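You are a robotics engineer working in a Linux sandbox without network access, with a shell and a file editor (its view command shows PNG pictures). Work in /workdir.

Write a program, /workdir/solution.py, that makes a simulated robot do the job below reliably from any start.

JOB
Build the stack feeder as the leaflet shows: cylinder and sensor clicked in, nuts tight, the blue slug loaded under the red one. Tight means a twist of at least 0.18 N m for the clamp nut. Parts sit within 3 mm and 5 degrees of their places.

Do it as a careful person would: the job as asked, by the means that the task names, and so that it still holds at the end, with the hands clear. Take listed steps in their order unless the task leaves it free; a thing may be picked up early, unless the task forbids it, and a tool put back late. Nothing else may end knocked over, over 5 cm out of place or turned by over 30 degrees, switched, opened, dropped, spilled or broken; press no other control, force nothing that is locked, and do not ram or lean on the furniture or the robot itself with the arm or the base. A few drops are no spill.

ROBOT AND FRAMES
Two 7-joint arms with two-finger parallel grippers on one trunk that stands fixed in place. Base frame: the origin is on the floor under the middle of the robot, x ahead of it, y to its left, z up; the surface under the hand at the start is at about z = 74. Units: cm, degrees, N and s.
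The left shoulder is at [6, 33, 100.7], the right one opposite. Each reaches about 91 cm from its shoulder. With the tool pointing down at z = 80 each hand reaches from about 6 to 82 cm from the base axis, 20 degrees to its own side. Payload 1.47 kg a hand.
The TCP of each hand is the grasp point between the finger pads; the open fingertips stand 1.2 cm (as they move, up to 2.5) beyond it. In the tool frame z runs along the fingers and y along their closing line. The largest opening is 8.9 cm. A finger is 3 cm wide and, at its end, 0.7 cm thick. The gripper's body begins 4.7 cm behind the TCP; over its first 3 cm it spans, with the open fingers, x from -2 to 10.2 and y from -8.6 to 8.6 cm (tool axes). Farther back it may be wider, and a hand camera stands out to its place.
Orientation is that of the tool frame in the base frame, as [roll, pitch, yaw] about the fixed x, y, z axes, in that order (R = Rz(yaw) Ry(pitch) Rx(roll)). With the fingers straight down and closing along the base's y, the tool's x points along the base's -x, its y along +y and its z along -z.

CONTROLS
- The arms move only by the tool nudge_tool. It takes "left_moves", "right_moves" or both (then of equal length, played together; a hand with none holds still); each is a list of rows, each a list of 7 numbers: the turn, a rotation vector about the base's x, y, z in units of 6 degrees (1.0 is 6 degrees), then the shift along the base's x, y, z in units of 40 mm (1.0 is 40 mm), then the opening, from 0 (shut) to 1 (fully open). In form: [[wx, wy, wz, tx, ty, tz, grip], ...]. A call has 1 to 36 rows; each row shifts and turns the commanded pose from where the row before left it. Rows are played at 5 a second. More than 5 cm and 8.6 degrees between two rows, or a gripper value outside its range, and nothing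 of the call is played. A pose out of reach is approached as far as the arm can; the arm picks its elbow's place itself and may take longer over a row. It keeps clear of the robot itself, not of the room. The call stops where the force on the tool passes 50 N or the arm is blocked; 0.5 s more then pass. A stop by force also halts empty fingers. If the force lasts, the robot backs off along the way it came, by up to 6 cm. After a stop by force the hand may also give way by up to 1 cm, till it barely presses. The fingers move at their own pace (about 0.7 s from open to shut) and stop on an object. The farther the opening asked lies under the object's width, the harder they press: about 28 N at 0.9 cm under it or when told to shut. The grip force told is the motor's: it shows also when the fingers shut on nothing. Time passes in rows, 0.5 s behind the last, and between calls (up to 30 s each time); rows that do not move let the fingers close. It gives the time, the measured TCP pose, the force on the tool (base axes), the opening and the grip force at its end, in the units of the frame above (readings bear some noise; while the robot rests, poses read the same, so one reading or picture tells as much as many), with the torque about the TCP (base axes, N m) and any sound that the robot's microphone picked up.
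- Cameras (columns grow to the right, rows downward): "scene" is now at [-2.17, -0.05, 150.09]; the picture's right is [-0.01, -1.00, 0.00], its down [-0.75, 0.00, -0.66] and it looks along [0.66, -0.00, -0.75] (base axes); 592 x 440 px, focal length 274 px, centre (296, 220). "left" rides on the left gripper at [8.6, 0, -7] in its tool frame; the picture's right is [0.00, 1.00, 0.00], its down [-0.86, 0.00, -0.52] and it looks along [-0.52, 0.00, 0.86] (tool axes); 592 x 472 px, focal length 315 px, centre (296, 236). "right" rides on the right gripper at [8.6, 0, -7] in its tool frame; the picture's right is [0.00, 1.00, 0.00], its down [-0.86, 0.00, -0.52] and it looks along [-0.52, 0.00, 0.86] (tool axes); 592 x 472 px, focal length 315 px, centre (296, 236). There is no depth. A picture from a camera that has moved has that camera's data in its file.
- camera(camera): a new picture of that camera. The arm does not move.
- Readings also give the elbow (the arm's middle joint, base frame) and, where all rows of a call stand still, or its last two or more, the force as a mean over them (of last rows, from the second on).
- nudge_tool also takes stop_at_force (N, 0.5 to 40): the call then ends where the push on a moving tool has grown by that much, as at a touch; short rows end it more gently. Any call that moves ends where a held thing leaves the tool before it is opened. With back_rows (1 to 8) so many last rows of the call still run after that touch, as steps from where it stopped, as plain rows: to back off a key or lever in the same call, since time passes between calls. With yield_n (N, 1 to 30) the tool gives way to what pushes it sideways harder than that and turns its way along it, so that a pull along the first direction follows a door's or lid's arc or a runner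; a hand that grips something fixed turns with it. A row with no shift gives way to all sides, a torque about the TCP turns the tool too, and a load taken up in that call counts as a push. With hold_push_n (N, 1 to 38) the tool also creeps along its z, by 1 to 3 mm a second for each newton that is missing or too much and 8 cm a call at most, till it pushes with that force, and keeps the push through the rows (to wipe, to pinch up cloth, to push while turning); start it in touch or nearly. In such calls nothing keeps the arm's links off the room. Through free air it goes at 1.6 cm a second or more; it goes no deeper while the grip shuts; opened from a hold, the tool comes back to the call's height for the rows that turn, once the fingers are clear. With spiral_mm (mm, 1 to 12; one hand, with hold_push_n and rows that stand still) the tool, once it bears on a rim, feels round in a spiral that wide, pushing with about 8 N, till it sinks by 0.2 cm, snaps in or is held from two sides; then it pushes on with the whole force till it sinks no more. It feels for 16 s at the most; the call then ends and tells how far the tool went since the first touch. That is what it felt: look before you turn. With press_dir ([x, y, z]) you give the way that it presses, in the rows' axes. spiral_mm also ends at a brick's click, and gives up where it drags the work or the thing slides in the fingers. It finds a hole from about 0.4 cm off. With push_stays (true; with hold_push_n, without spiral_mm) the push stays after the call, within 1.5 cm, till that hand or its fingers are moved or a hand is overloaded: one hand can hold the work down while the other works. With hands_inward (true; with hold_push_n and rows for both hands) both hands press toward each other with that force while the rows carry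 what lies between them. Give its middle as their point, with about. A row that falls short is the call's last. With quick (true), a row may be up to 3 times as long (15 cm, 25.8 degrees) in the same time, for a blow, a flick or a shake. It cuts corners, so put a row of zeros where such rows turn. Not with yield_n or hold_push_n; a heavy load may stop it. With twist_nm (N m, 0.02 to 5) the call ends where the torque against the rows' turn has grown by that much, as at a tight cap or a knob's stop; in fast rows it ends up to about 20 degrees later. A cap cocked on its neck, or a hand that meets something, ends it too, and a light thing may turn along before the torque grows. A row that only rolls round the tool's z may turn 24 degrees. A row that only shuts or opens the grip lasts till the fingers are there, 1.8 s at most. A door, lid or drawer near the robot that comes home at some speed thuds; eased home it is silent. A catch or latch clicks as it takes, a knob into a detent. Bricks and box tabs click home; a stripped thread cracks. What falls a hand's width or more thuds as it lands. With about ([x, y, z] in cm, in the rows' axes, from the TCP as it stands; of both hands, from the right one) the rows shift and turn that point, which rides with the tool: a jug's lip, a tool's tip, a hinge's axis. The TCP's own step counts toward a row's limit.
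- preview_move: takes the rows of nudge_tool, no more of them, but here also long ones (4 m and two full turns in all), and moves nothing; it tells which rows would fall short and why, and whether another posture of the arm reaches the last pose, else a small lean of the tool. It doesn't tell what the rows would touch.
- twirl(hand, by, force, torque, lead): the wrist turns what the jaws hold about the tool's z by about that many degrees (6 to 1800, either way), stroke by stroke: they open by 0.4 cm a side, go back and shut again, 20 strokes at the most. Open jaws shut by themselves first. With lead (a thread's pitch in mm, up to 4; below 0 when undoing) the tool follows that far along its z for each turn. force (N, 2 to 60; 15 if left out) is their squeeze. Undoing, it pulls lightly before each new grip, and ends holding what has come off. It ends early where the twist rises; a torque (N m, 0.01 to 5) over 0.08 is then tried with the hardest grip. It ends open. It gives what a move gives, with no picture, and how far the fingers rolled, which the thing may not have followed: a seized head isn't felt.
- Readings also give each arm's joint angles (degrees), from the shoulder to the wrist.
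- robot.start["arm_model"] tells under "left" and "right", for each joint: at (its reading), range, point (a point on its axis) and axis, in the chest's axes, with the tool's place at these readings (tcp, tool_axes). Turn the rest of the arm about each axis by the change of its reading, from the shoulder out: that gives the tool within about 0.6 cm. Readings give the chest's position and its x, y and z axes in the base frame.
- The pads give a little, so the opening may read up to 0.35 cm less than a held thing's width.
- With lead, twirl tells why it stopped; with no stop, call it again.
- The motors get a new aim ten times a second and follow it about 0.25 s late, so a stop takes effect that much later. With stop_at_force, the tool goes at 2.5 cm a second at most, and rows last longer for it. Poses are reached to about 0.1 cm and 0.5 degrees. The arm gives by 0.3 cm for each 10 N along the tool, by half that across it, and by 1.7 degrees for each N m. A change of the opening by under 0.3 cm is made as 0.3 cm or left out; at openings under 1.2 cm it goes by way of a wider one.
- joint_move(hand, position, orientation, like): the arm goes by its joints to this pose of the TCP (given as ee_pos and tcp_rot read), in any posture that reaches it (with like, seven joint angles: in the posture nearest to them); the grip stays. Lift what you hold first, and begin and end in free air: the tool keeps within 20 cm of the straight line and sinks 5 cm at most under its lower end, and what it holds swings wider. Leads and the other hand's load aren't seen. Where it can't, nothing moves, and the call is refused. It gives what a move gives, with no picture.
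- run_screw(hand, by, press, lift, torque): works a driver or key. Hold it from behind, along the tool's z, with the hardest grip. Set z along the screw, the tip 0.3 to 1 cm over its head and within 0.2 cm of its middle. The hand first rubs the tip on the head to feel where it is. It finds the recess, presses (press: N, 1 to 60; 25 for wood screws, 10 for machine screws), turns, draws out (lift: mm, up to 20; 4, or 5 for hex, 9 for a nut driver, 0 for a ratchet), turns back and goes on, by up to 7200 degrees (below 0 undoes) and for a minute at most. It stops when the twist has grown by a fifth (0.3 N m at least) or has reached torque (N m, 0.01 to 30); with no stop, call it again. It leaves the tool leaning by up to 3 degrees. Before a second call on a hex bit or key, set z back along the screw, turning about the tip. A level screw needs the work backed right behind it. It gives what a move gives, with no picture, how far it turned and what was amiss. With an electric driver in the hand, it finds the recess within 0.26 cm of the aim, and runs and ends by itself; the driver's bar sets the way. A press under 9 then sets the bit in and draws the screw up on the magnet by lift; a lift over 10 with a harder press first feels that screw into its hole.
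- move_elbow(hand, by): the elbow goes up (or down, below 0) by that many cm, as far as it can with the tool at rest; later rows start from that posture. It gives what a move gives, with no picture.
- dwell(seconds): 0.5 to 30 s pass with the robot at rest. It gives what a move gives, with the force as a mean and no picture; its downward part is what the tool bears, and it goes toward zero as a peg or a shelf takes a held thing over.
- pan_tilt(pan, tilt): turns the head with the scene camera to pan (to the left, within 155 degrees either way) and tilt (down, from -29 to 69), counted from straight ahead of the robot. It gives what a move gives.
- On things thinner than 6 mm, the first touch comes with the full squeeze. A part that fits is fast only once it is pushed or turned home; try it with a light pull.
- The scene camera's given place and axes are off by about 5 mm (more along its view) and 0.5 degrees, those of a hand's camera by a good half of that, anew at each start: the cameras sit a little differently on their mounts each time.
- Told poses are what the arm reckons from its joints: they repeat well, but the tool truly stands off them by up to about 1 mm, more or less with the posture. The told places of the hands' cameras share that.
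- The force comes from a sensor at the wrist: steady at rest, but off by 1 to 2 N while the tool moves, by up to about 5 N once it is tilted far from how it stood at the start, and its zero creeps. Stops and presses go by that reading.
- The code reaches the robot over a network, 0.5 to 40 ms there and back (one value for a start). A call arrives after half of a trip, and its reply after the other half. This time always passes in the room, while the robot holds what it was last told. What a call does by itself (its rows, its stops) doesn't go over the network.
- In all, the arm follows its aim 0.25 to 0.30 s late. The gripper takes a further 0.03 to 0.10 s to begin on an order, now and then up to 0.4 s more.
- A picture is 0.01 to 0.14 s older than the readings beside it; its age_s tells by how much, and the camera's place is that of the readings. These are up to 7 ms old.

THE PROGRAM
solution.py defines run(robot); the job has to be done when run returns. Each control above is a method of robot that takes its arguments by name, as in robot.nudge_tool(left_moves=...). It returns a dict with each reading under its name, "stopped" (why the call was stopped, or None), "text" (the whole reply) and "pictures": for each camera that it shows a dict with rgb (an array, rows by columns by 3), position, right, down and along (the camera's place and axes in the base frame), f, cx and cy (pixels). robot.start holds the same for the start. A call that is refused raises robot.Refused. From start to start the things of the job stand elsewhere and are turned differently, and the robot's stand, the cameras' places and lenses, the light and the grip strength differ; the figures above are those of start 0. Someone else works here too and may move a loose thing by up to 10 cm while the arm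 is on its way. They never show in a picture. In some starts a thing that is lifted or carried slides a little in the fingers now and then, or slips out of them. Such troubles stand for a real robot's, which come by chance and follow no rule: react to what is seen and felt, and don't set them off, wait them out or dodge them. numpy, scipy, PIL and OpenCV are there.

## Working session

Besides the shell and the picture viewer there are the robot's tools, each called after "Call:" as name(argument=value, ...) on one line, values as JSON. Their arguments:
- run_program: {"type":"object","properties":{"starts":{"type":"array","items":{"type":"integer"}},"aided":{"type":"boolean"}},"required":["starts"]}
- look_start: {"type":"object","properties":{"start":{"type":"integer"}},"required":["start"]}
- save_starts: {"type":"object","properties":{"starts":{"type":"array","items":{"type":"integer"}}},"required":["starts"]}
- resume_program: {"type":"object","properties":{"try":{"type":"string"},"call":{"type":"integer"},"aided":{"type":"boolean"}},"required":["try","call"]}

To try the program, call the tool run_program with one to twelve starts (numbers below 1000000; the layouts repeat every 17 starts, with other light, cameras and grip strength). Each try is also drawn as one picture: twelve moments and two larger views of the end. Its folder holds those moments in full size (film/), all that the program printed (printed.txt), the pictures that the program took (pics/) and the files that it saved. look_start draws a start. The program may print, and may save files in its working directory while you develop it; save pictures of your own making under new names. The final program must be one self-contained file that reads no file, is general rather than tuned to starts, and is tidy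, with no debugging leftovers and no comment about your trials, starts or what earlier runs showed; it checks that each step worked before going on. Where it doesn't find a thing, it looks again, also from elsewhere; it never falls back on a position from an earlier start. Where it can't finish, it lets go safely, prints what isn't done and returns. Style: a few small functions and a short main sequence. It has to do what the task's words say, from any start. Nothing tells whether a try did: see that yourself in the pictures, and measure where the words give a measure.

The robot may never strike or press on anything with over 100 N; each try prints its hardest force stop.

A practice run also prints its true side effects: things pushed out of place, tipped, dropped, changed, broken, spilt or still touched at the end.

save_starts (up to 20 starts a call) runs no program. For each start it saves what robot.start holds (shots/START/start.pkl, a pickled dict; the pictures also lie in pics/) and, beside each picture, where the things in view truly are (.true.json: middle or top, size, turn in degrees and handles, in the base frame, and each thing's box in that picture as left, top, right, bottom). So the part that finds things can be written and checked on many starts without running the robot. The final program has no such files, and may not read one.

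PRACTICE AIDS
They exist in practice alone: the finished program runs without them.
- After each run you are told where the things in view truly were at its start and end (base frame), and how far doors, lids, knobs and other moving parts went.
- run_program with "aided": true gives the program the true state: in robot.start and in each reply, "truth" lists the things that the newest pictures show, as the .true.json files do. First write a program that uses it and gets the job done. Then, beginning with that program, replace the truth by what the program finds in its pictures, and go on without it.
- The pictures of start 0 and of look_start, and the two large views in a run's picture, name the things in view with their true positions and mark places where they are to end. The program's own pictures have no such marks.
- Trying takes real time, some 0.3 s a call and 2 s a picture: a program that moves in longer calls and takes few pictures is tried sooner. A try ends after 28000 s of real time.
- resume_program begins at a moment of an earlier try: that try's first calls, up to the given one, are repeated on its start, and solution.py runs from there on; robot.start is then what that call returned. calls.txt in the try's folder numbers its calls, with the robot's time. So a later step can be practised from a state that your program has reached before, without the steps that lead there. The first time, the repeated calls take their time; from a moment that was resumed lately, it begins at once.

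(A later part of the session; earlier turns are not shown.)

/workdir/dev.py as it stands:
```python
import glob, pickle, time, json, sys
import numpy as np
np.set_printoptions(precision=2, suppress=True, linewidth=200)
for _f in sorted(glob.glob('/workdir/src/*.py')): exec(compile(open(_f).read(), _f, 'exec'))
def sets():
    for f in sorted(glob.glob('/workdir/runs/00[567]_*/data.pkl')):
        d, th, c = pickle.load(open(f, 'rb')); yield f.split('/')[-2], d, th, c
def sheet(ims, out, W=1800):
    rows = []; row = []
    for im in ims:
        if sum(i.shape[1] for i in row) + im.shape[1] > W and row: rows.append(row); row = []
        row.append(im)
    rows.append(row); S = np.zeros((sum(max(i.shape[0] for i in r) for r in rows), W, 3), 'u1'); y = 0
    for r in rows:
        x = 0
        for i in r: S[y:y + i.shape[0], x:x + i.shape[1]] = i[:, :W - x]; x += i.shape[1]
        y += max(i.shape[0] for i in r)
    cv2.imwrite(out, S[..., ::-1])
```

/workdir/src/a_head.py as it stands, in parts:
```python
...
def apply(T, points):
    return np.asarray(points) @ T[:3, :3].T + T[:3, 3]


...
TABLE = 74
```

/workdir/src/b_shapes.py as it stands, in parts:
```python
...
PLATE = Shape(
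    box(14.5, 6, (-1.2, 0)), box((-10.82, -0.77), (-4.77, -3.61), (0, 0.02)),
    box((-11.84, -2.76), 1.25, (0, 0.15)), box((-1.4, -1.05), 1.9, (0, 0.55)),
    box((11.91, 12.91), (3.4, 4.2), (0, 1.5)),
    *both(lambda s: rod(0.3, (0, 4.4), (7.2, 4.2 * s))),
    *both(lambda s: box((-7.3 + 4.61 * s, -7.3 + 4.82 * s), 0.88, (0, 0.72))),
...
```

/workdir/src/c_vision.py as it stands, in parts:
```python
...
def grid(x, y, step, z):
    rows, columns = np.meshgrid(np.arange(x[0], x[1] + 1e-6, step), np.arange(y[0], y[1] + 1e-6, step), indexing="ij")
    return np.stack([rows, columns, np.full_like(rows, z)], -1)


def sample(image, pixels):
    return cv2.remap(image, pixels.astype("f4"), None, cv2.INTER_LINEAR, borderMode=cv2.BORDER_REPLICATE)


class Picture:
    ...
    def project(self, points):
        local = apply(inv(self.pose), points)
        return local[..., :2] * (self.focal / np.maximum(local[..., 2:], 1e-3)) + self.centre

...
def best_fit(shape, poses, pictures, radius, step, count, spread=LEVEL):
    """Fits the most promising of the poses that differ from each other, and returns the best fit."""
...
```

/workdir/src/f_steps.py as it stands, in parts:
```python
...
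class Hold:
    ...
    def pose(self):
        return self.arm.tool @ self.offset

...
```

```bash
cd /workdir; grep -v "^left_\|^right_\|^t: " runs/010_start0/printed.txt | cut -c1-260 | head -150
```

```text
plate [64.495  5.147 75.2  ] leaflet [82.352 -3.232 74.   ] [[91.8, -4.6, 87.3]]
===== pusher 30
recognised pusher [47.64 14.31 74.  ] [-0.  0. 74.] 0.77
plan pusher left True pick lean [ 7. -2.  0.] wind 278.0 place lean [-7.  0.  0.] wind 117.0 [64.5  3.1 75.2] [ -0.  -0. -90.] 4
  before grasp [-0.013 -0.03  -0.   ] [ 0.  -0.   0.7] 0.76 width 4.77 4.8
  gripped 3.99 [-0.037 -0.037 -0.062] [0.1 0.2 0.2]
  in hand [0.179 0.077 0.077] [-0.   0.2 -0.1] 0.88
  base [-0.035  0.009 -0.012] [ 0.06 -0.01 -0.13] 0.72 miss [ 0.123  0.135 -0.546] [ 0.3  0.2 -0.3]
  in hand [-0.005 -0.001  0.002] [-0.  -0.2  0. ] 0.86
  base [-0.035  0.008 -0.013] [ 0.06  0.   -0.11] 0.73 miss [ 0.055  0.035 -0.014] [ 0.1 -0.3  0.2]
  in hand [-0.032 -0.004 -0.004] [-0.2 -0.1  0. ] 0.88
  base [-0.044  0.038 -0.001] [ 0.09 -0.02 -0.12] 0.73 miss [-0.079 -0.082  0.03 ] [-0.3 -0.  -0.3]
  in hand [ 0.012 -0.006  0.023] [0.2 0.1 0. ] 0.86
  base [-0.033  0.016 -0.02 ] [ 0.08  0.01 -0.11] 0.73 miss [ 0.033  0.042 -0.051] [0.2 0.1 0.2]
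  lowered False [0.03 0.03 0.01]
  placed [ 0.016  0.065 -0.067] [ 0.7 -0.4  0.1] 0.89
===== cylinder 65
recognised cylinder [64.58 32.6  75.3 ] [  1. 127. 127.] 0.63
plan cylinder left False pick lean [-22.   0.   0.] wind 178.0 place lean [ 19. -32.   0.] wind 136.0 [49.6 21.9 75.8] [ 18.  31. 117.] 2.2
  before grasp [-0.049  0.014 -0.   ] [-0.  -0.   0.5] 0.64 width 2.96 3.0
  gripped 2.21 [-0.014  0.054  0.002] [-0.1  0.1  0.1]
  in hand [0.005 0.065 0.095] [-0.1 -0.6 -0.2] 0.6
    [85 t=150.4 nudge_tool {'stop_at_force': 2.5}] {'stopped': "stopped in row 14 (left hand): the force on the tool changed by as much as was asked; the commanded pose now lies on the row's line, as far along as the tool got"} []
  set down True [ 0.01  0.05 -0.08]
recognised cylinder [48.99 21.43 75.3 ] [ -0.   0. 119.] 0.65
plan cylinder left True pick lean [-0. -0. -0.] wind 134.0 place lean [-0. -0. -0.] wind 289.0 [64.5 12.4 76.6] [ -0.  -0. -90.] 2.2
  before grasp [-0.016 -0.025 -0.   ] [-0.  -0.   0.3] 0.64 width 2.96 3.0
  gripped 2.21 [-0.054  0.039  0.051] [-0.3  0.  -0. ]
  in hand [-0.185 -0.038  0.082] [ 0.1 -1.3  0.3] 0.66
  base [-0.042  0.034  0.01 ] [-0.08 -0.12 -0.12] 0.82 miss [-0.069  0.147 -0.509] [ 1.1 -0.2  0.5]
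  in hand [ 0.004 -0.033 -0.013] [-0.1 -0.  -0. ] 0.63
  base [-0.063  0.025  0.014] [-0.03 -0.13 -0.17] 0.8 miss [0.001 0.031 0.025] [ 0.1 -0.  -0.1]
    [111 t=201.9 nudge_tool {'stop_at_force': 4}] {'stopped': "stopped in row 17 (left hand): the force on the tool changed by as much as was asked; the commanded pose now lies on the row's line, as far along as the tool got"} []
  lowered True [-0.   -0.09  0.15]
    [112 t=209.4 nudge_tool {'hold_push_n': 30, 'press_dir': [0, 0, -1], 'spiral_mm': 3}] {'stopped': 'stopped in row 8 (left hand): it sank and bears again, or is held from two sides; the commanded pose is now the measured one'} []
  pressed [-0.01 -0.06 -0.11]
  placed [ 0.02  -0.032 -0.   ] [0.1 0.2 0. ] 0.73
===== sensor 118
recognised sensor [52.37 -8.22 74.84] [89. 13. 13.] 0.77
plan sensor right False pick lean [29.  8.  0.] wind 278.0 place lean [-52. -30.  -0.] wind 260.0 [ 58.5 -16.   74. ] [ 0.  0. 30.] 2
  before grasp [ 0.011 -0.03  -0.   ] [-0.   0.   0.3] 0.81 width 2.75 2.8
  gripped 1.99 [-0.029 -0.054 -0.043] [0.  0.2 0.2]
  in hand [-0.176  0.074  0.235] [ 0.5 -0.1  0.6] 0.85
    [138 t=259.6 nudge_tool {'stop_at_force': 2.5}] {'stopped': "stopped in row 15 (right hand): the force on the tool changed by as much as was asked; the commanded pose now lies on the row's line, as far along as the tool got"} []
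  set down True [ 0.    0.02 -0.19]
recognised sensor [ 58.47 -15.99  74.04] [ 0. -0. 32.] 0.66
plan sensor right True pick lean [6. 4. 0.] wind 76.0 place lean [-0. -7. -0.] wind 203.0 [68.3 -7.3 75.2] [ -0.  -0. -90.] 2
  before grasp [ 0.008  0.053 -0.   ] [ 0.   0.  -0.8] 0.73 width 2.75 2.8
  gripped 1.99 [ 0.023 -0.032  0.017] [ 0.2 -0.1 -0. ]
  in hand [-0.193  0.06   0.204] [1.1 0.6 0.7] 0.85
  base [-0.03   0.063 -0.031] [-0.01 -0.06  0.07] 0.83 miss [ 0.206  0.115 -0.382] [-1.1  0.7  0.4]
  in hand [-0.036  0.007  0.09 ] [-0.3  0.4  0. ] 0.87
  base [-0.002  0.057 -0.023] [ 0.03 -0.18  0.02] 0.83 miss [ 0.041 -0.029  0.149] [0.3 0.1 0.4]
  in hand [-0.039 -0.015  0.005] [-0.1  0.  -0. ] 0.86
  base [-0.013  0.057 -0.026] [-0.   -0.06  0.04] 0.83 miss [-0.052  0.07  -0.054] [ 0.3  0.2 -0.1]
  in hand [ 0.03  -0.007  0.006] [-0.  0. -0.] 0.88
  base [-0.023  0.084 -0.021] [-0.03 -0.09  0.06] 0.81 miss [ 0.047 -0.047  0.055] [-0.2  0.2 -0.1]
    [171 t=319.3 nudge_tool {'stop_at_force': 4}] {'stopped': "stopped in row 10 (right hand): the force on the tool changed by as much as was asked; the commanded pose now lies on the row's line, as far along as the tool got"} []
  lowered True [0.01 0.04 1.27]
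    [172 t=322.6 nudge_tool {'hold_push_n': 25, 'press_dir': [0, 0, -1], 'spiral_mm': 3}] {'stopped': 'stopped in row 8 (right hand): it sank and bears again, or is held from two sides; the commanded pose is now the measured one'} []
  pressed [-0.12 -0.   -0.06]
  placed [ 0.01  -0.06   0.095] [-0.5 -0.9  0.5] 0.86
===== bridge 178
recognised bridge [ 71.47 -18.07  74.  ] [ -0.  -0. -14.] 0.78
plan bridge right True pick lean [-0. -0. -0.] wind 117.0 place lean [-0. -0. -0.] wind 208.0 [64.5 -2.1 75.2] [ -0.  -0. -90.] 5.6
  before grasp [ 0.009 -0.012 -0.   ] [-0.  0.  0.] 0.73 width 6.4 6.3999999999999995
  gripped 5.61 [-0.056  0.111 -0.025] [ 0.1 -0.4 -0.1]
  in hand [-0.051  0.025  0.012] [-0.  -2.1  0.1] 0.54
  base [-0.009  0.067 -0.002] [-0.04 -0.05  0.05] 0.8 miss [ 0.125  0.12  -0.65 ] [-0.1 -2.1 -0. ]
  in hand [0.069 0.033 0.004] [-0.1  1.7  0. ] 0.63
  base [-0.029  0.023 -0.022] [-0.03 -0.06  0.08] 0.81 miss [-0.21   0.025 -0.024] [0.1 1.5 0. ]
  in hand [ 0.037 -0.001 -0.023] [-0. -0.  0.] 0.63
  base [-0.011  0.037 -0.006] [-0.01 -0.08  0.06] 0.81 miss [-0.025  0.029  0.02 ] [0.1 0.  0. ]
    [203 t=380.4 nudge_tool {'stop_at_force': 4}] {'stopped': "stopped in row 18 (right hand): the force on the tool changed by as much as was asked; the commanded pose now lies on the row's line, as far along as the tool got"} []
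  lowered True [ 0.07 -0.02  3.09]
    [204 t=389.0 nudge_tool {'hold_push_n': 8, 'press_dir': [0, 0, -1], 'spiral_mm': 3}] {'stopped': 'stopped in row 8 (right hand): it sank and bears again, or is held from two sides; the commanded pose is now the measured one'} []
  pressed [ 0.17 -0.01  0.05]
  placed [-0.032 -0.03  -0.049] [-0.1  0.  -0. ] 0.71
===== near nut 210
recognised near nut [53.44  5.53 74.  ] [-0.  0. 48.] 0.76
plan near nut left True pick lean [-0. -0. -0.] wind 191.0 place lean [-0. -0. -0.] wind 190.0 [60.3 -2.  78.7] [-0.  0. 45.] 2.6
  before grasp [ 0.032 -0.018 -0.   ] [-0.  -0.  -0.1] 0.65 width 3.44 3.4000000000000004
  gripped 2.56 [-0.054 -0.047  0.018] [ 0.3 -0.1  0.1]
  in hand [-0.2    0.077  0.199] [-0.2  2.2 -0. ] 0.66
  base [-0.027 -0.012 -0.015] [-0.06 -0.1  -0.12] 0.83 miss [ 0.1    0.053 -0.436] [1.  1.7 0.1]
  in hand [-0.037 -0.027 -0.014] [ 0.3  0.2 -0.1] 0.66
  base [0.004 0.004 0.003] [-0.05 -0.11 -0.09] 0.81 miss [ 0.037 -0.086  0.059] [-0.3  0.4  0. ]
  in hand [-0.009  0.021  0.009] [ 0.1  0.2 -0. ] 0.66
  base [-0.008 -0.003 -0.003] [-0.06 -0.07 -0.1 ] 0.82 miss [-0.047  0.035 -0.051] [ 0.1  0.2 -0. ]
  in hand [0.016 0.013 0.048] [-0.2 -0.1 -0. ] 0.66
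  base [-0.004 -0.003 -0.023] [-0.06 -0.11 -0.08] 0.81 miss [0.065 0.039 0.068] [ 0.3 -0.  -0.1]
    [239 t=443.2 nudge_tool {'stop_at_force': 4}] {'stopped': "stopped in row 10 (left hand): the force on the tool changed by as much as was asked; the commanded pose now lies on the row's line, as far along as the tool got"} []
  lowered True [ 0.01 -0.04  0.52]
  twirled [0.16 0.07 0.24]
  twirled [0.16 0.14 0.18]
    [242 t=601.8 twirl {'hand': 'left', 'by': 1800, 'lead': 1, 'torque': 0.25}] {'stopped': 'the twist at the wrist rose to the torque asked for'} []
  twirled [-0.29  0.25  0.15]
  placed [ 0.003  0.019 -0.142] [-1.3 -1.9 -0.1] 0.7
===== far nut 248
recognised far nut [ 52.63 -22.07  74.  ] [-0. -0. 10.] 0.77
plan far nut right True pick lean [-0. -0. -0.] wind 183.0 place lean [-0. -0. -0.] wind 184.0 [68.7 -2.1 78.7] [-0.  0. 22.] 2.6
  before grasp [ 0.062  0.023 -0.   ] [-0.  -0.   0.2] 0.67 width 3.4 3.4000000000000004
  gripped 2.56 [ 0.003 -0.024 -0.031] [-0.2 -0.3  0.1]
  in hand [-0.259  0.05   0.149] [-0.7  2.1 -0. ] 0.74
  base [-0.022  0.036 -0.035] [-0.01 -0.04  0.07] 0.78 miss [ 0.008  0.205 -0.576] [-0.2  2.2  0.2]
  in hand [-0.008 -0.01  -0.019] [-0.2 -0.  -0. ] 0.67
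  base [-0.03   0.045 -0.03 ] [ 0.01 -0.05  0.06] 0.78 miss [0.059 0.033 0.022] [0.5 0.3 0. ]
  in hand [-0.01  -0.02   0.014] [-0.1  0.1 -0.1] 0.66
  base [-0.025  0.056 -0.005] [ 0.   -0.06  0.07] 0.78 miss [-0.024  0.022  0.042] [ 0.1  0.4 -0.1]
    [273 t=652.7 nudge_tool {'stop_at_force': 4}] {'stopped': "stopped in row 9 (right hand): the force on the tool changed by as much as was asked; the commanded pose now lies on the row's line, as far along as the tool got"} []
  lowered True [-0.12 -0.05  0.5 ]
  twirled [-0.05  0.25  0.15]
  twirled [-0.06  0.26 -0.06]
    [276 t=810.5 twirl {'hand': 'right', 'by': 1800, 'lead': 1, 'torque': 0.25}] {'stopped': 'the twist at the wrist rose to the torque asked for'} []
  twirled [-0.22 -0.03 -0.12]
  placed [-0.001 -0.048 -0.098] [-0.4 -1.8  0. ] 0.74
===== tube 282
recognised tube [72.83  1.95 74.  ] [-0. -0. 70.] 0.74
plan tube left True pick lean [ 3. -6.  0.] wind 230.0 place lean [-3. -6. -0.] wind 188.0 [64.5 -2.1 78.7] [-0.  0. 22.] 4.8
  before grasp [ 0.05  -0.023 -0.   ] [-0.  -0.  -0.4] 0.68 width 5.61 5.6
  gripped 4.81 [ 0.007 -0.001 -0.038] [-0.  0.  0.]
  in hand [-0.136  0.069  0.065] [-1.1  1.7 -0.1] 0.58
  base [-0.028 -0.096  0.06 ] [ 0.09 -0.13 -0.13] 0.84 miss [-0.021  0.092 -0.492] [ 1.9  1.3 -0.2]
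  in hand [ 0.055 -0.006 -0.026] [0.5 0.6 0.2] 0.69
  base [-0.033 -0.074  0.038] [ 0.07 -0.09 -0.18] 0.75 miss [-0.157  0.028 -0.056] [-0.3  0.6  0.4]
  in hand [0.021 0.024 0.008] [-0.4  1.1  0.8] 0.58
  base [-0.047 -0.075  0.036] [ 0.1  -0.1  -0.24] 0.76 miss [-0.113  0.034 -0.033] [0.5 1.  0.7]
  in hand [-0.016  0.014 -0.03 ] [0.3 0.1 0.5] 0.6
  base [-0.042 -0.078  0.033] [ 0.08 -0.1  -0.16] 0.75 miss [-0.077  0.05   0.018] [0.2 0.2 0.9]
    [311 t=865.4 nudge_tool {'stop_at_force': 4}] {'stopped': "stopped in row 10 (left hand): the force on the tool changed by as much as was asked; the commanded pose now lies on the row's line, as far along as the tool got"} []
  lowered True [0.01 0.01 0.99]
    [312 t=875.2 nudge_tool {'hold_push_n': 8, 'press_dir': [0, 0, -1], 'spiral_mm': 3}] {'stopped': 'stopped in row 8 (left hand): it sank and bears again, or is held from two sides; the commanded pose is now the measured one'} []
  pressed [ 0.1  -0.04 -0.06]
  placed [ 0.05   0.07  -0.113] [-0.1 -0.2  0.1] 0.84
===== blue slug 318
recognised blue slug [46.72  0.66 74.  ] [ -0.  -0. 100.] 0.72
plan blue slug right True pick lean [-0. -0. -0.] wind 188.0 place lean [-0. -0. -0.] wind 185.0 [64.5 -2.  87.9] [-0.  0. 90.] 4
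  before grasp [0. 0. 0.] [0. 0. 0.] 0.0 width 4.83 4.8
Traceback (most recent call last):
  File "solution.py", line 972, in run
    mount(bench, part)
    ~~~~~^^^^^^^^^^^^^
  File "solution.py", line 925, in mount
    hold = pick(bench, part, start, move)
  File "solution.py", line 850, in pick
    raise Trouble("it has been moved")
<run_path>.Trouble: it has been moved
```

View /workdir/runs/010_start0/film.png

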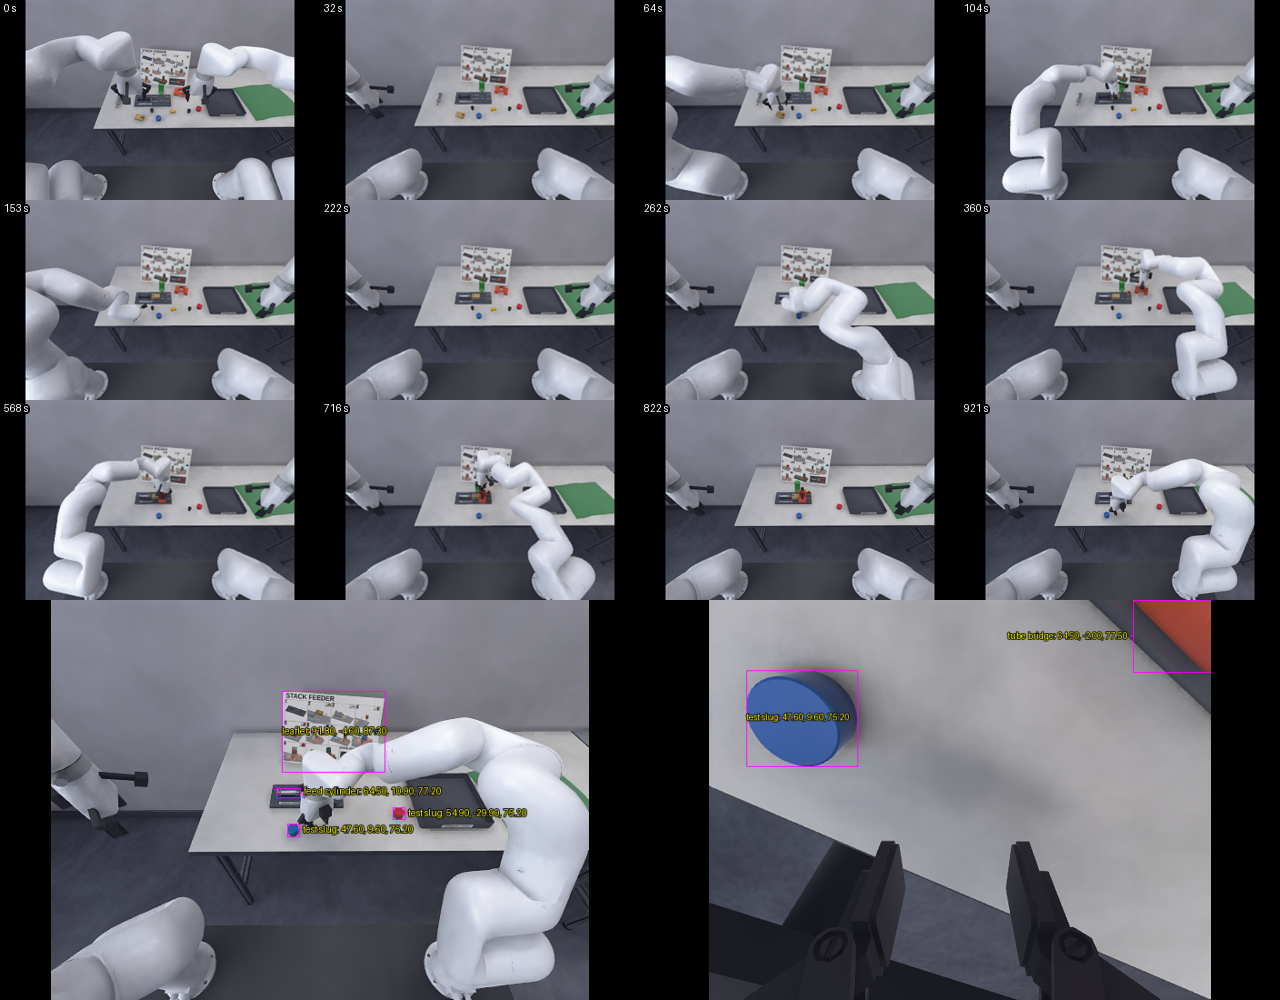

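```bash
cd /workdir/runs/010_start0 && ls | head -8; ls pics | head -5; sed -n '105,118p;236,246p' calls.txt | cut -c1-300; ls -l --time-style=full-iso . | awk '{print $7, $9}' | sort | awk 'NR%8==1' | cut -c1-40; grep -n -i "click\|sound\|rolled" printed.txt | head
```

```text
calls.txt
dbg_041.jpg
dbg_048.jpg
dbg_048b.jpg
dbg_051.jpg
dbg_051b.jpg
dbg_054.jpg
dbg_054b.jpg
000_left.json
000_left.png
000_right.json
000_right.png
000_scene.json
105 195.1 s nudge_tool
106 196.1 s dwell
107 196.1 s camera
108 197.0 s nudge_tool
109 198.0 s dwell
110 198.0 s camera
111 201.9 s nudge_tool
112 209.4 s nudge_tool
113 210.3 s nudge_tool
114 211.5 s nudge_tool
115 212.6 s dwell
116 212.6 s camera
117 217.2 s nudge_tool
118 222.1 s joint_move
236 439.7 s dwell
237 439.8 s camera
238 440.6 s nudge_tool
239 443.2 s nudge_tool
240 506.8 s twirl
241 567.7 s twirl
242 601.8 s twirl
243 602.7 s nudge_tool
244 603.9 s nudge_tool
245 605.0 s dwell
246 605.0 s camera
 
18:51:43.252110665 dbg_051b.jpg
18:52:56.576113345 dbg_100.jpg
18:54:25.776116605 dbg_153.jpg
18:54:40.765819474 dbg_169b.jpg
18:55:29.477236921 dbg_202b.jpg
18:56:27.017166941 dbg_234b.jpg
18:59:48.957572455 dbg_269b.jpg
19:03:47.890215853 dbg_303b.jpg
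19:04:34.164138841 printed.txt
```

```bash
cd /workdir/runs/010_start0 && ls -l --time-style=full-iso . | awk '{print substr($7,1,8), $9}' | sort | grep -v "b.jpg" | tr '\n' ' '; ls -l --time-style=full-iso pics | awk '{print substr($7,1,8), $9}' | grep png | head -20 | tr '\n' ' '; cd /workdir; python - <<'EOF'
from dev import *
ims = [cv2.imread('runs/010_start0/dbg_%s.jpg' % n)[..., ::-1] for n in ('169', '202', '234', '303')]
sheet([i[100:944, 140:1040] for i in ims], 'v/a.png')
EOF
```

```text
  00:00:00 calls.txt 00:00:00 film.png 18:50:29 solution.py 18:51:29 dbg_041.jpg 18:51:40 dbg_048.jpg 18:51:43 dbg_051.jpg 18:51:45 dbg_054.jpg 18:51:48 dbg_057.jpg 18:51:54 dbg_063.jpg 18:52:17 dbg_076.jpg 18:52:27 dbg_083.jpg 18:52:56 dbg_100.jpg 18:53:07 dbg_107.jpg 18:53:10 dbg_110.jpg 18:53:24 dbg_116.jpg 18:53:47 dbg_129.jpg 18:53:56 dbg_136.jpg 18:54:25 dbg_153.jpg 18:54:34 dbg_160.jpg 18:54:36 dbg_163.jpg 18:54:38 dbg_166.jpg 18:54:40 dbg_169.jpg 18:54:49 dbg_176.jpg 18:55:15 dbg_189.jpg 18:55:24 dbg_196.jpg 18:55:27 dbg_199.jpg 18:55:29 dbg_202.jpg 18:55:49 dbg_208.jpg 18:56:15 dbg_221.jpg 18:56:22 dbg_228.jpg 18:56:24 dbg_231.jpg 18:56:26 dbg_234.jpg 18:56:29 dbg_237.jpg 18:59:10 dbg_246.jpg 18:59:35 dbg_259.jpg 18:59:46 dbg_266.jpg 18:59:48 dbg_269.jpg 18:59:51 dbg_272.jpg 19:03:15 dbg_280.jpg 19:03:35 dbg_293.jpg 19:03:45 dbg_300.jpg 19:03:47 dbg_303.jpg 19:03:50 dbg_306.jpg 19:03:52 dbg_309.jpg 19:04:10 dbg_316.jpg 19:04:34 dbg_331.jpg 19:04:34 pics 19:04:34 printed.txt 19:04:53 film 00:00:00 000_left.png 00:00:00 000_right.png 00:00:00 000_scene.png 00:00:00 005_scene.png 00:00:00 009_left.png 00:00:00 013_left.png 00:00:00 016_left.png 00:00:00 020_left.png 00:00:00 026_right.png 00:00:00 030_right.png 00:00:00 033_right.png 00:00:00 037_right.png 00:00:00 040_scene.png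 00:00:00 044_left.png 00:00:00 049_left.png 00:00:00 053_left.png 00:00:00 062_left.png 00:00:00 065_left.png 00:00:00 068_left.png 00:00:00 072_left.png 
```

View /workdir/v/a.png

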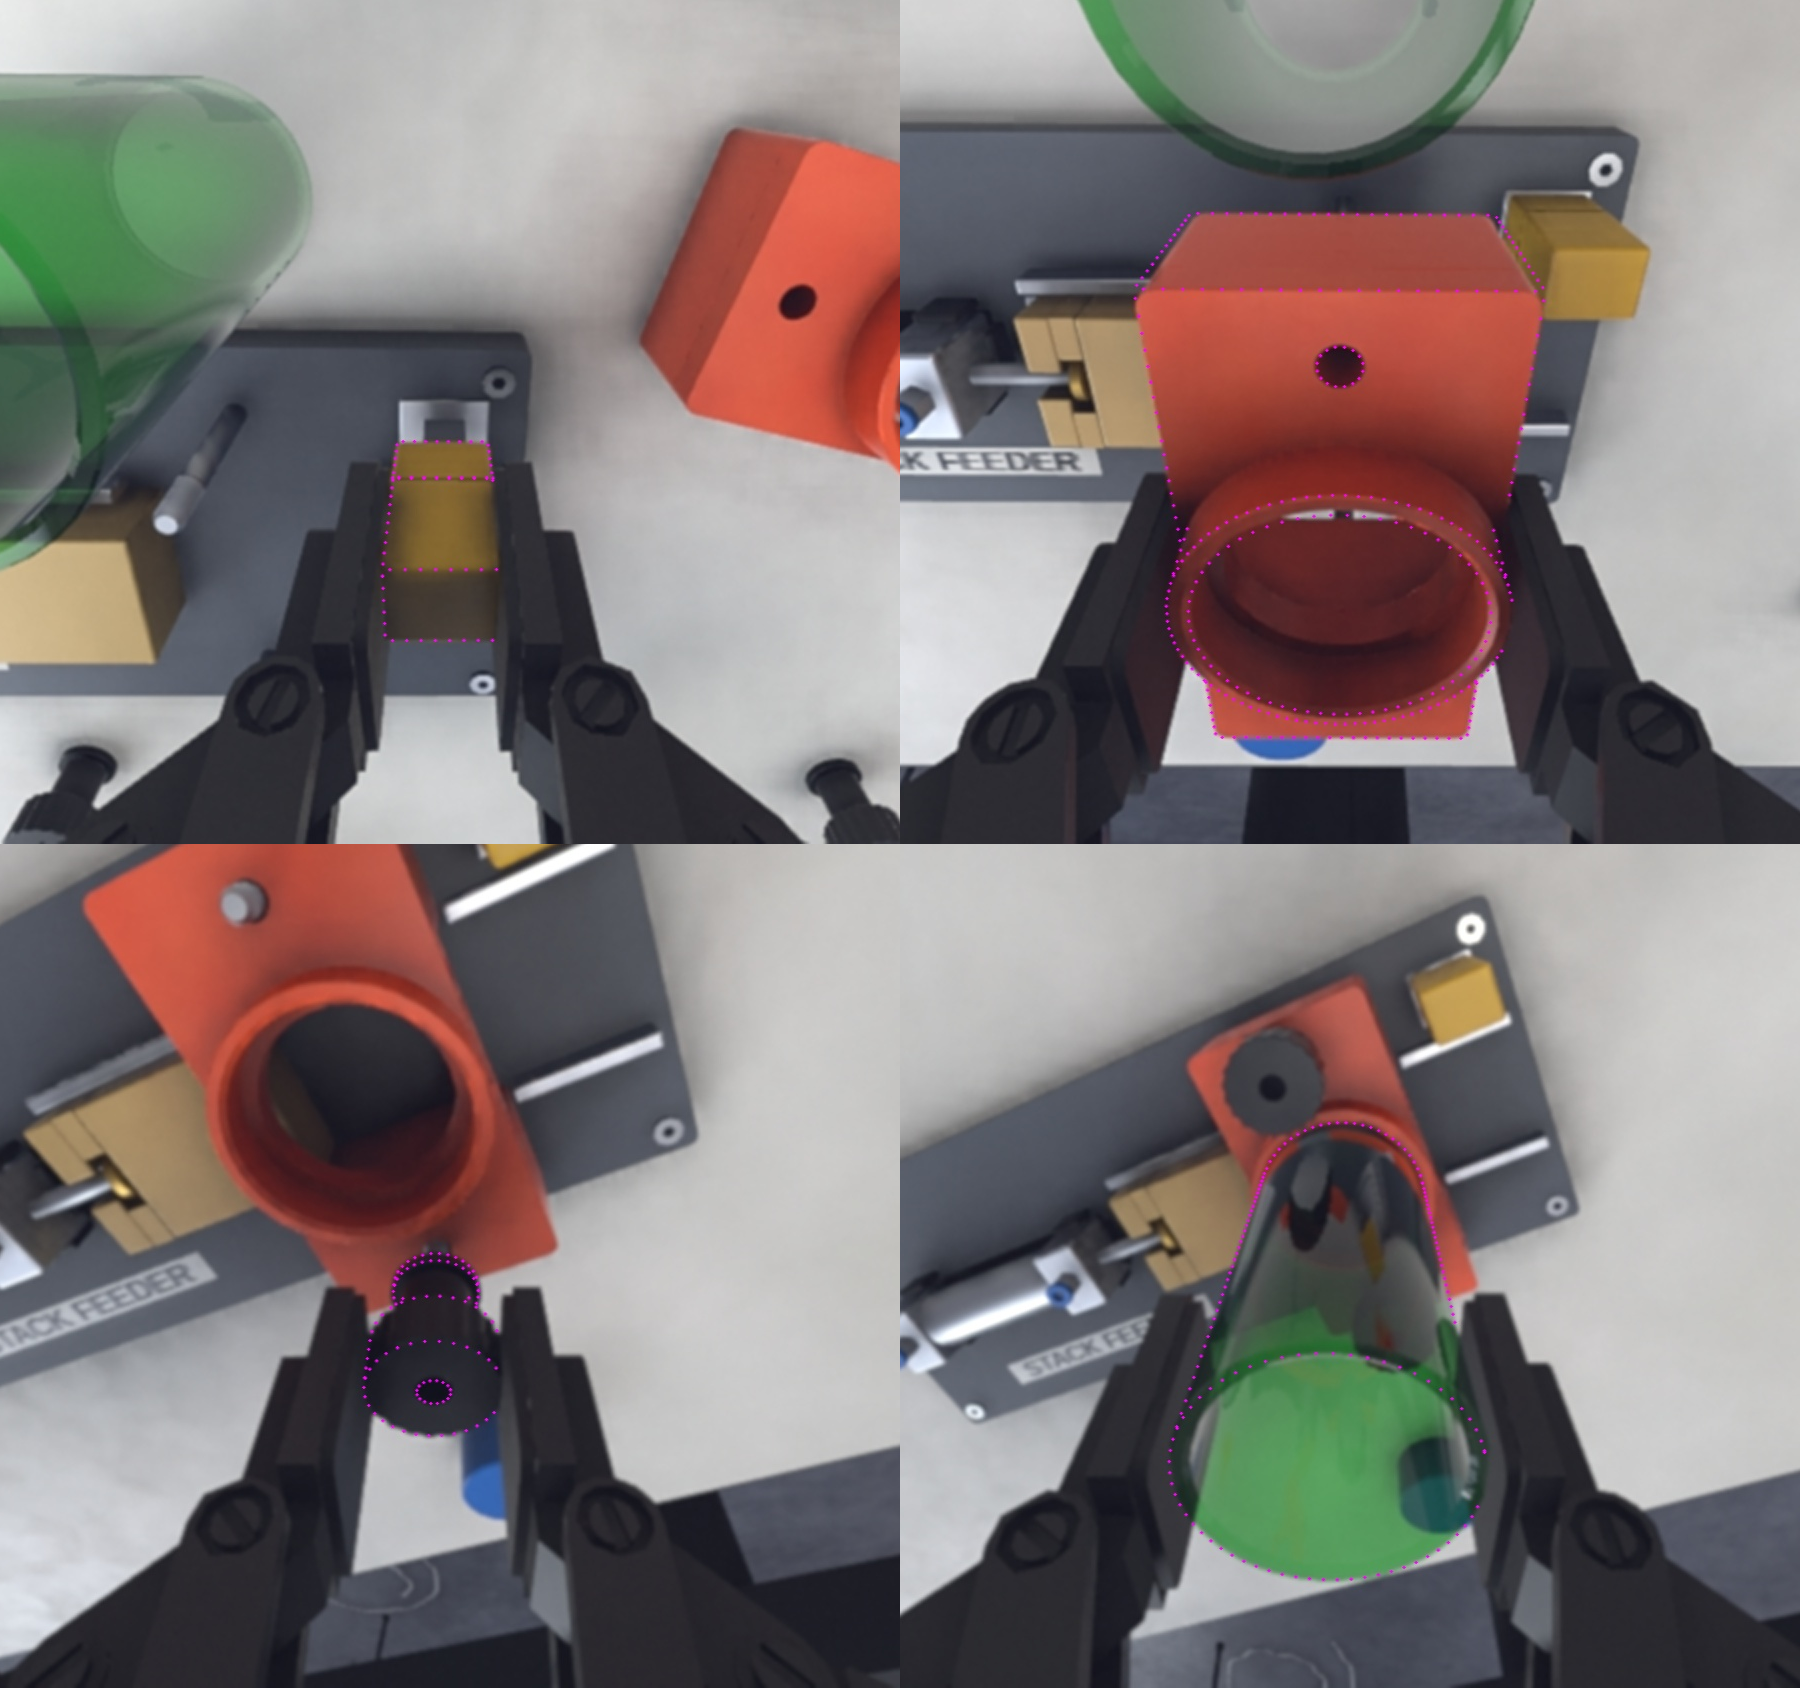

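```bash
cd /workdir; ls runs/010_start0/pics | grep "scene.png" | tr '\n' ' '; python - <<'EOF'
from dev import *
fs = sorted(glob.glob('runs/010_start0/pics/*_scene.png'))[1:]
ims = []
for f in fs:
    im = cv2.resize(cv2.imread(f)[165:285, 190:400, ::-1], None, fx=2.8, fy=2.8, interpolation=cv2.INTER_CUBIC)
    ims.append(cv2.putText(im, f[-13:-10], (5, 25), 0, .8, (255, 0, 0), 2))
sheet(ims, 'v/a.png')
EOF
```

```text
000_scene.png 005_scene.png 040_scene.png 083_scene.png 111_scene.png 145_scene.png 172_scene.png 211_scene.png 246_scene.png 288_scene.png 326_scene.png 363_scene.png 
```

View /workdir/v/a.png

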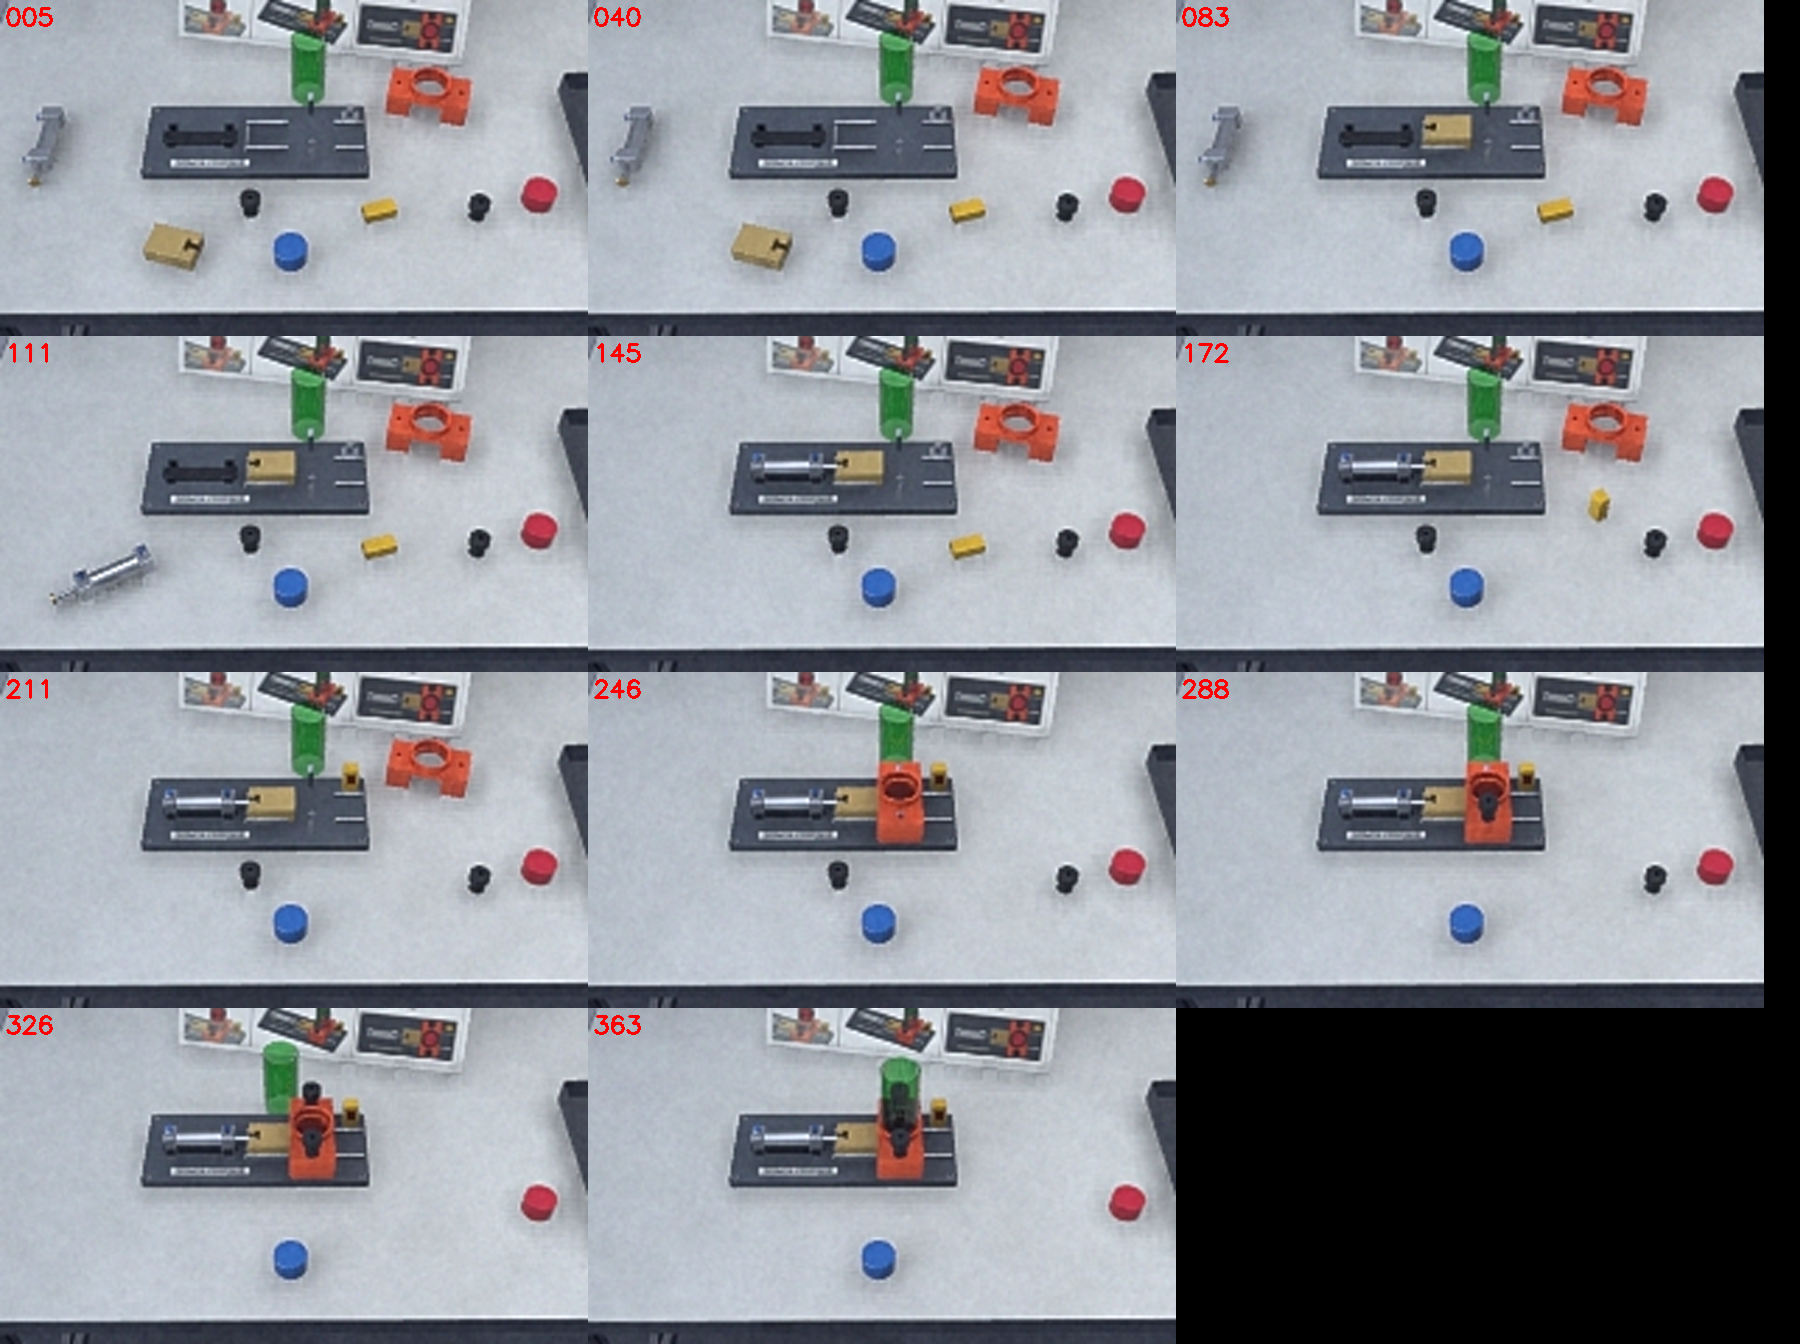

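```bash
cd /workdir; cat > t_m.py <<'EOF'
from dev import *
cal = pickle.load(open('cal.pkl', 'rb')); ims = []
for name, d, th, c in sets():
    plate = cal[name, 'left'][1]; sc = Picture(d['scene'])
    sc.pose = pose(plate[:3, 3] - best_fit(PLATE, [plate], [sc], 4, .3, 1).pose[:3, 3]) @ sc.pose
    g = grid((30, 92), (-50, 50), .25, TABLE + 1.3)
    im = sample(sc.image, sc.project(g))[::-1, ::-1]
    v = im.min(2)
    ref = cv2.GaussianBlur(cv2.morphologyEx(cv2.GaussianBlur(v, (0, 0), 1.5), cv2.MORPH_CLOSE, np.ones((41, 41))), (0, 0), 6)
    out = np.clip(im * 210, 0, 255).astype('u1')
    o2 = out.copy(); o2[v < .8] = (255, 120, 120); o2[(v < .8 * ref)] = (0, 0, 255)
    ims.append(np.hstack([out, o2]))
    t = [t for t in th if t['name'] == 'stack tube'][0]; print(name, 'tube in plate', apply(inv(plate), t['centre'])[:2], plate[:2, 3])
sheet(ims, 'v/a.png', 1610)
EOF
python t_m.py
```

```text
005_start18 tube in plate [32.71  5.97] [69.5   0.16]
006_start17 tube in plate [6.95 9.45] [64.43  5.22]
006_start19 tube in plate [22.59 -9.71] [59.44  0.17]
006_start20 tube in plate [32.03 -2.65] [64.46 -4.88]
006_start21 tube in plate [32.21 11.22] [59.55  0.3 ]
006_start22 tube in plate [36.31 -6.87] [64.41  9.98]
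006_start23 tube in plate [21.13  3.67] [64.47  0.16]
006_start24 tube in plate [24.95  5.53] [59.44 10.2 ]
006_start25 tube in plate [ 18.7  -15.18] [64.38  0.19]
007_start26 tube in plate [24.91 10.42] [64.53 10.29]
007_start27 tube in plate [27.65 10.44] [69.47 -4.97]
007_start29 tube in plate [ 15.79 -18.4 ] [64.55  0.15]
007_start31 tube in plate [ 29.33 -13.97] [64.54 -4.81]
007_start32 tube in plate [30.51 15.59] [59.46  5.14]
007_start33 tube in plate [ 19.69 -10.18] [69.42 10.17]
```

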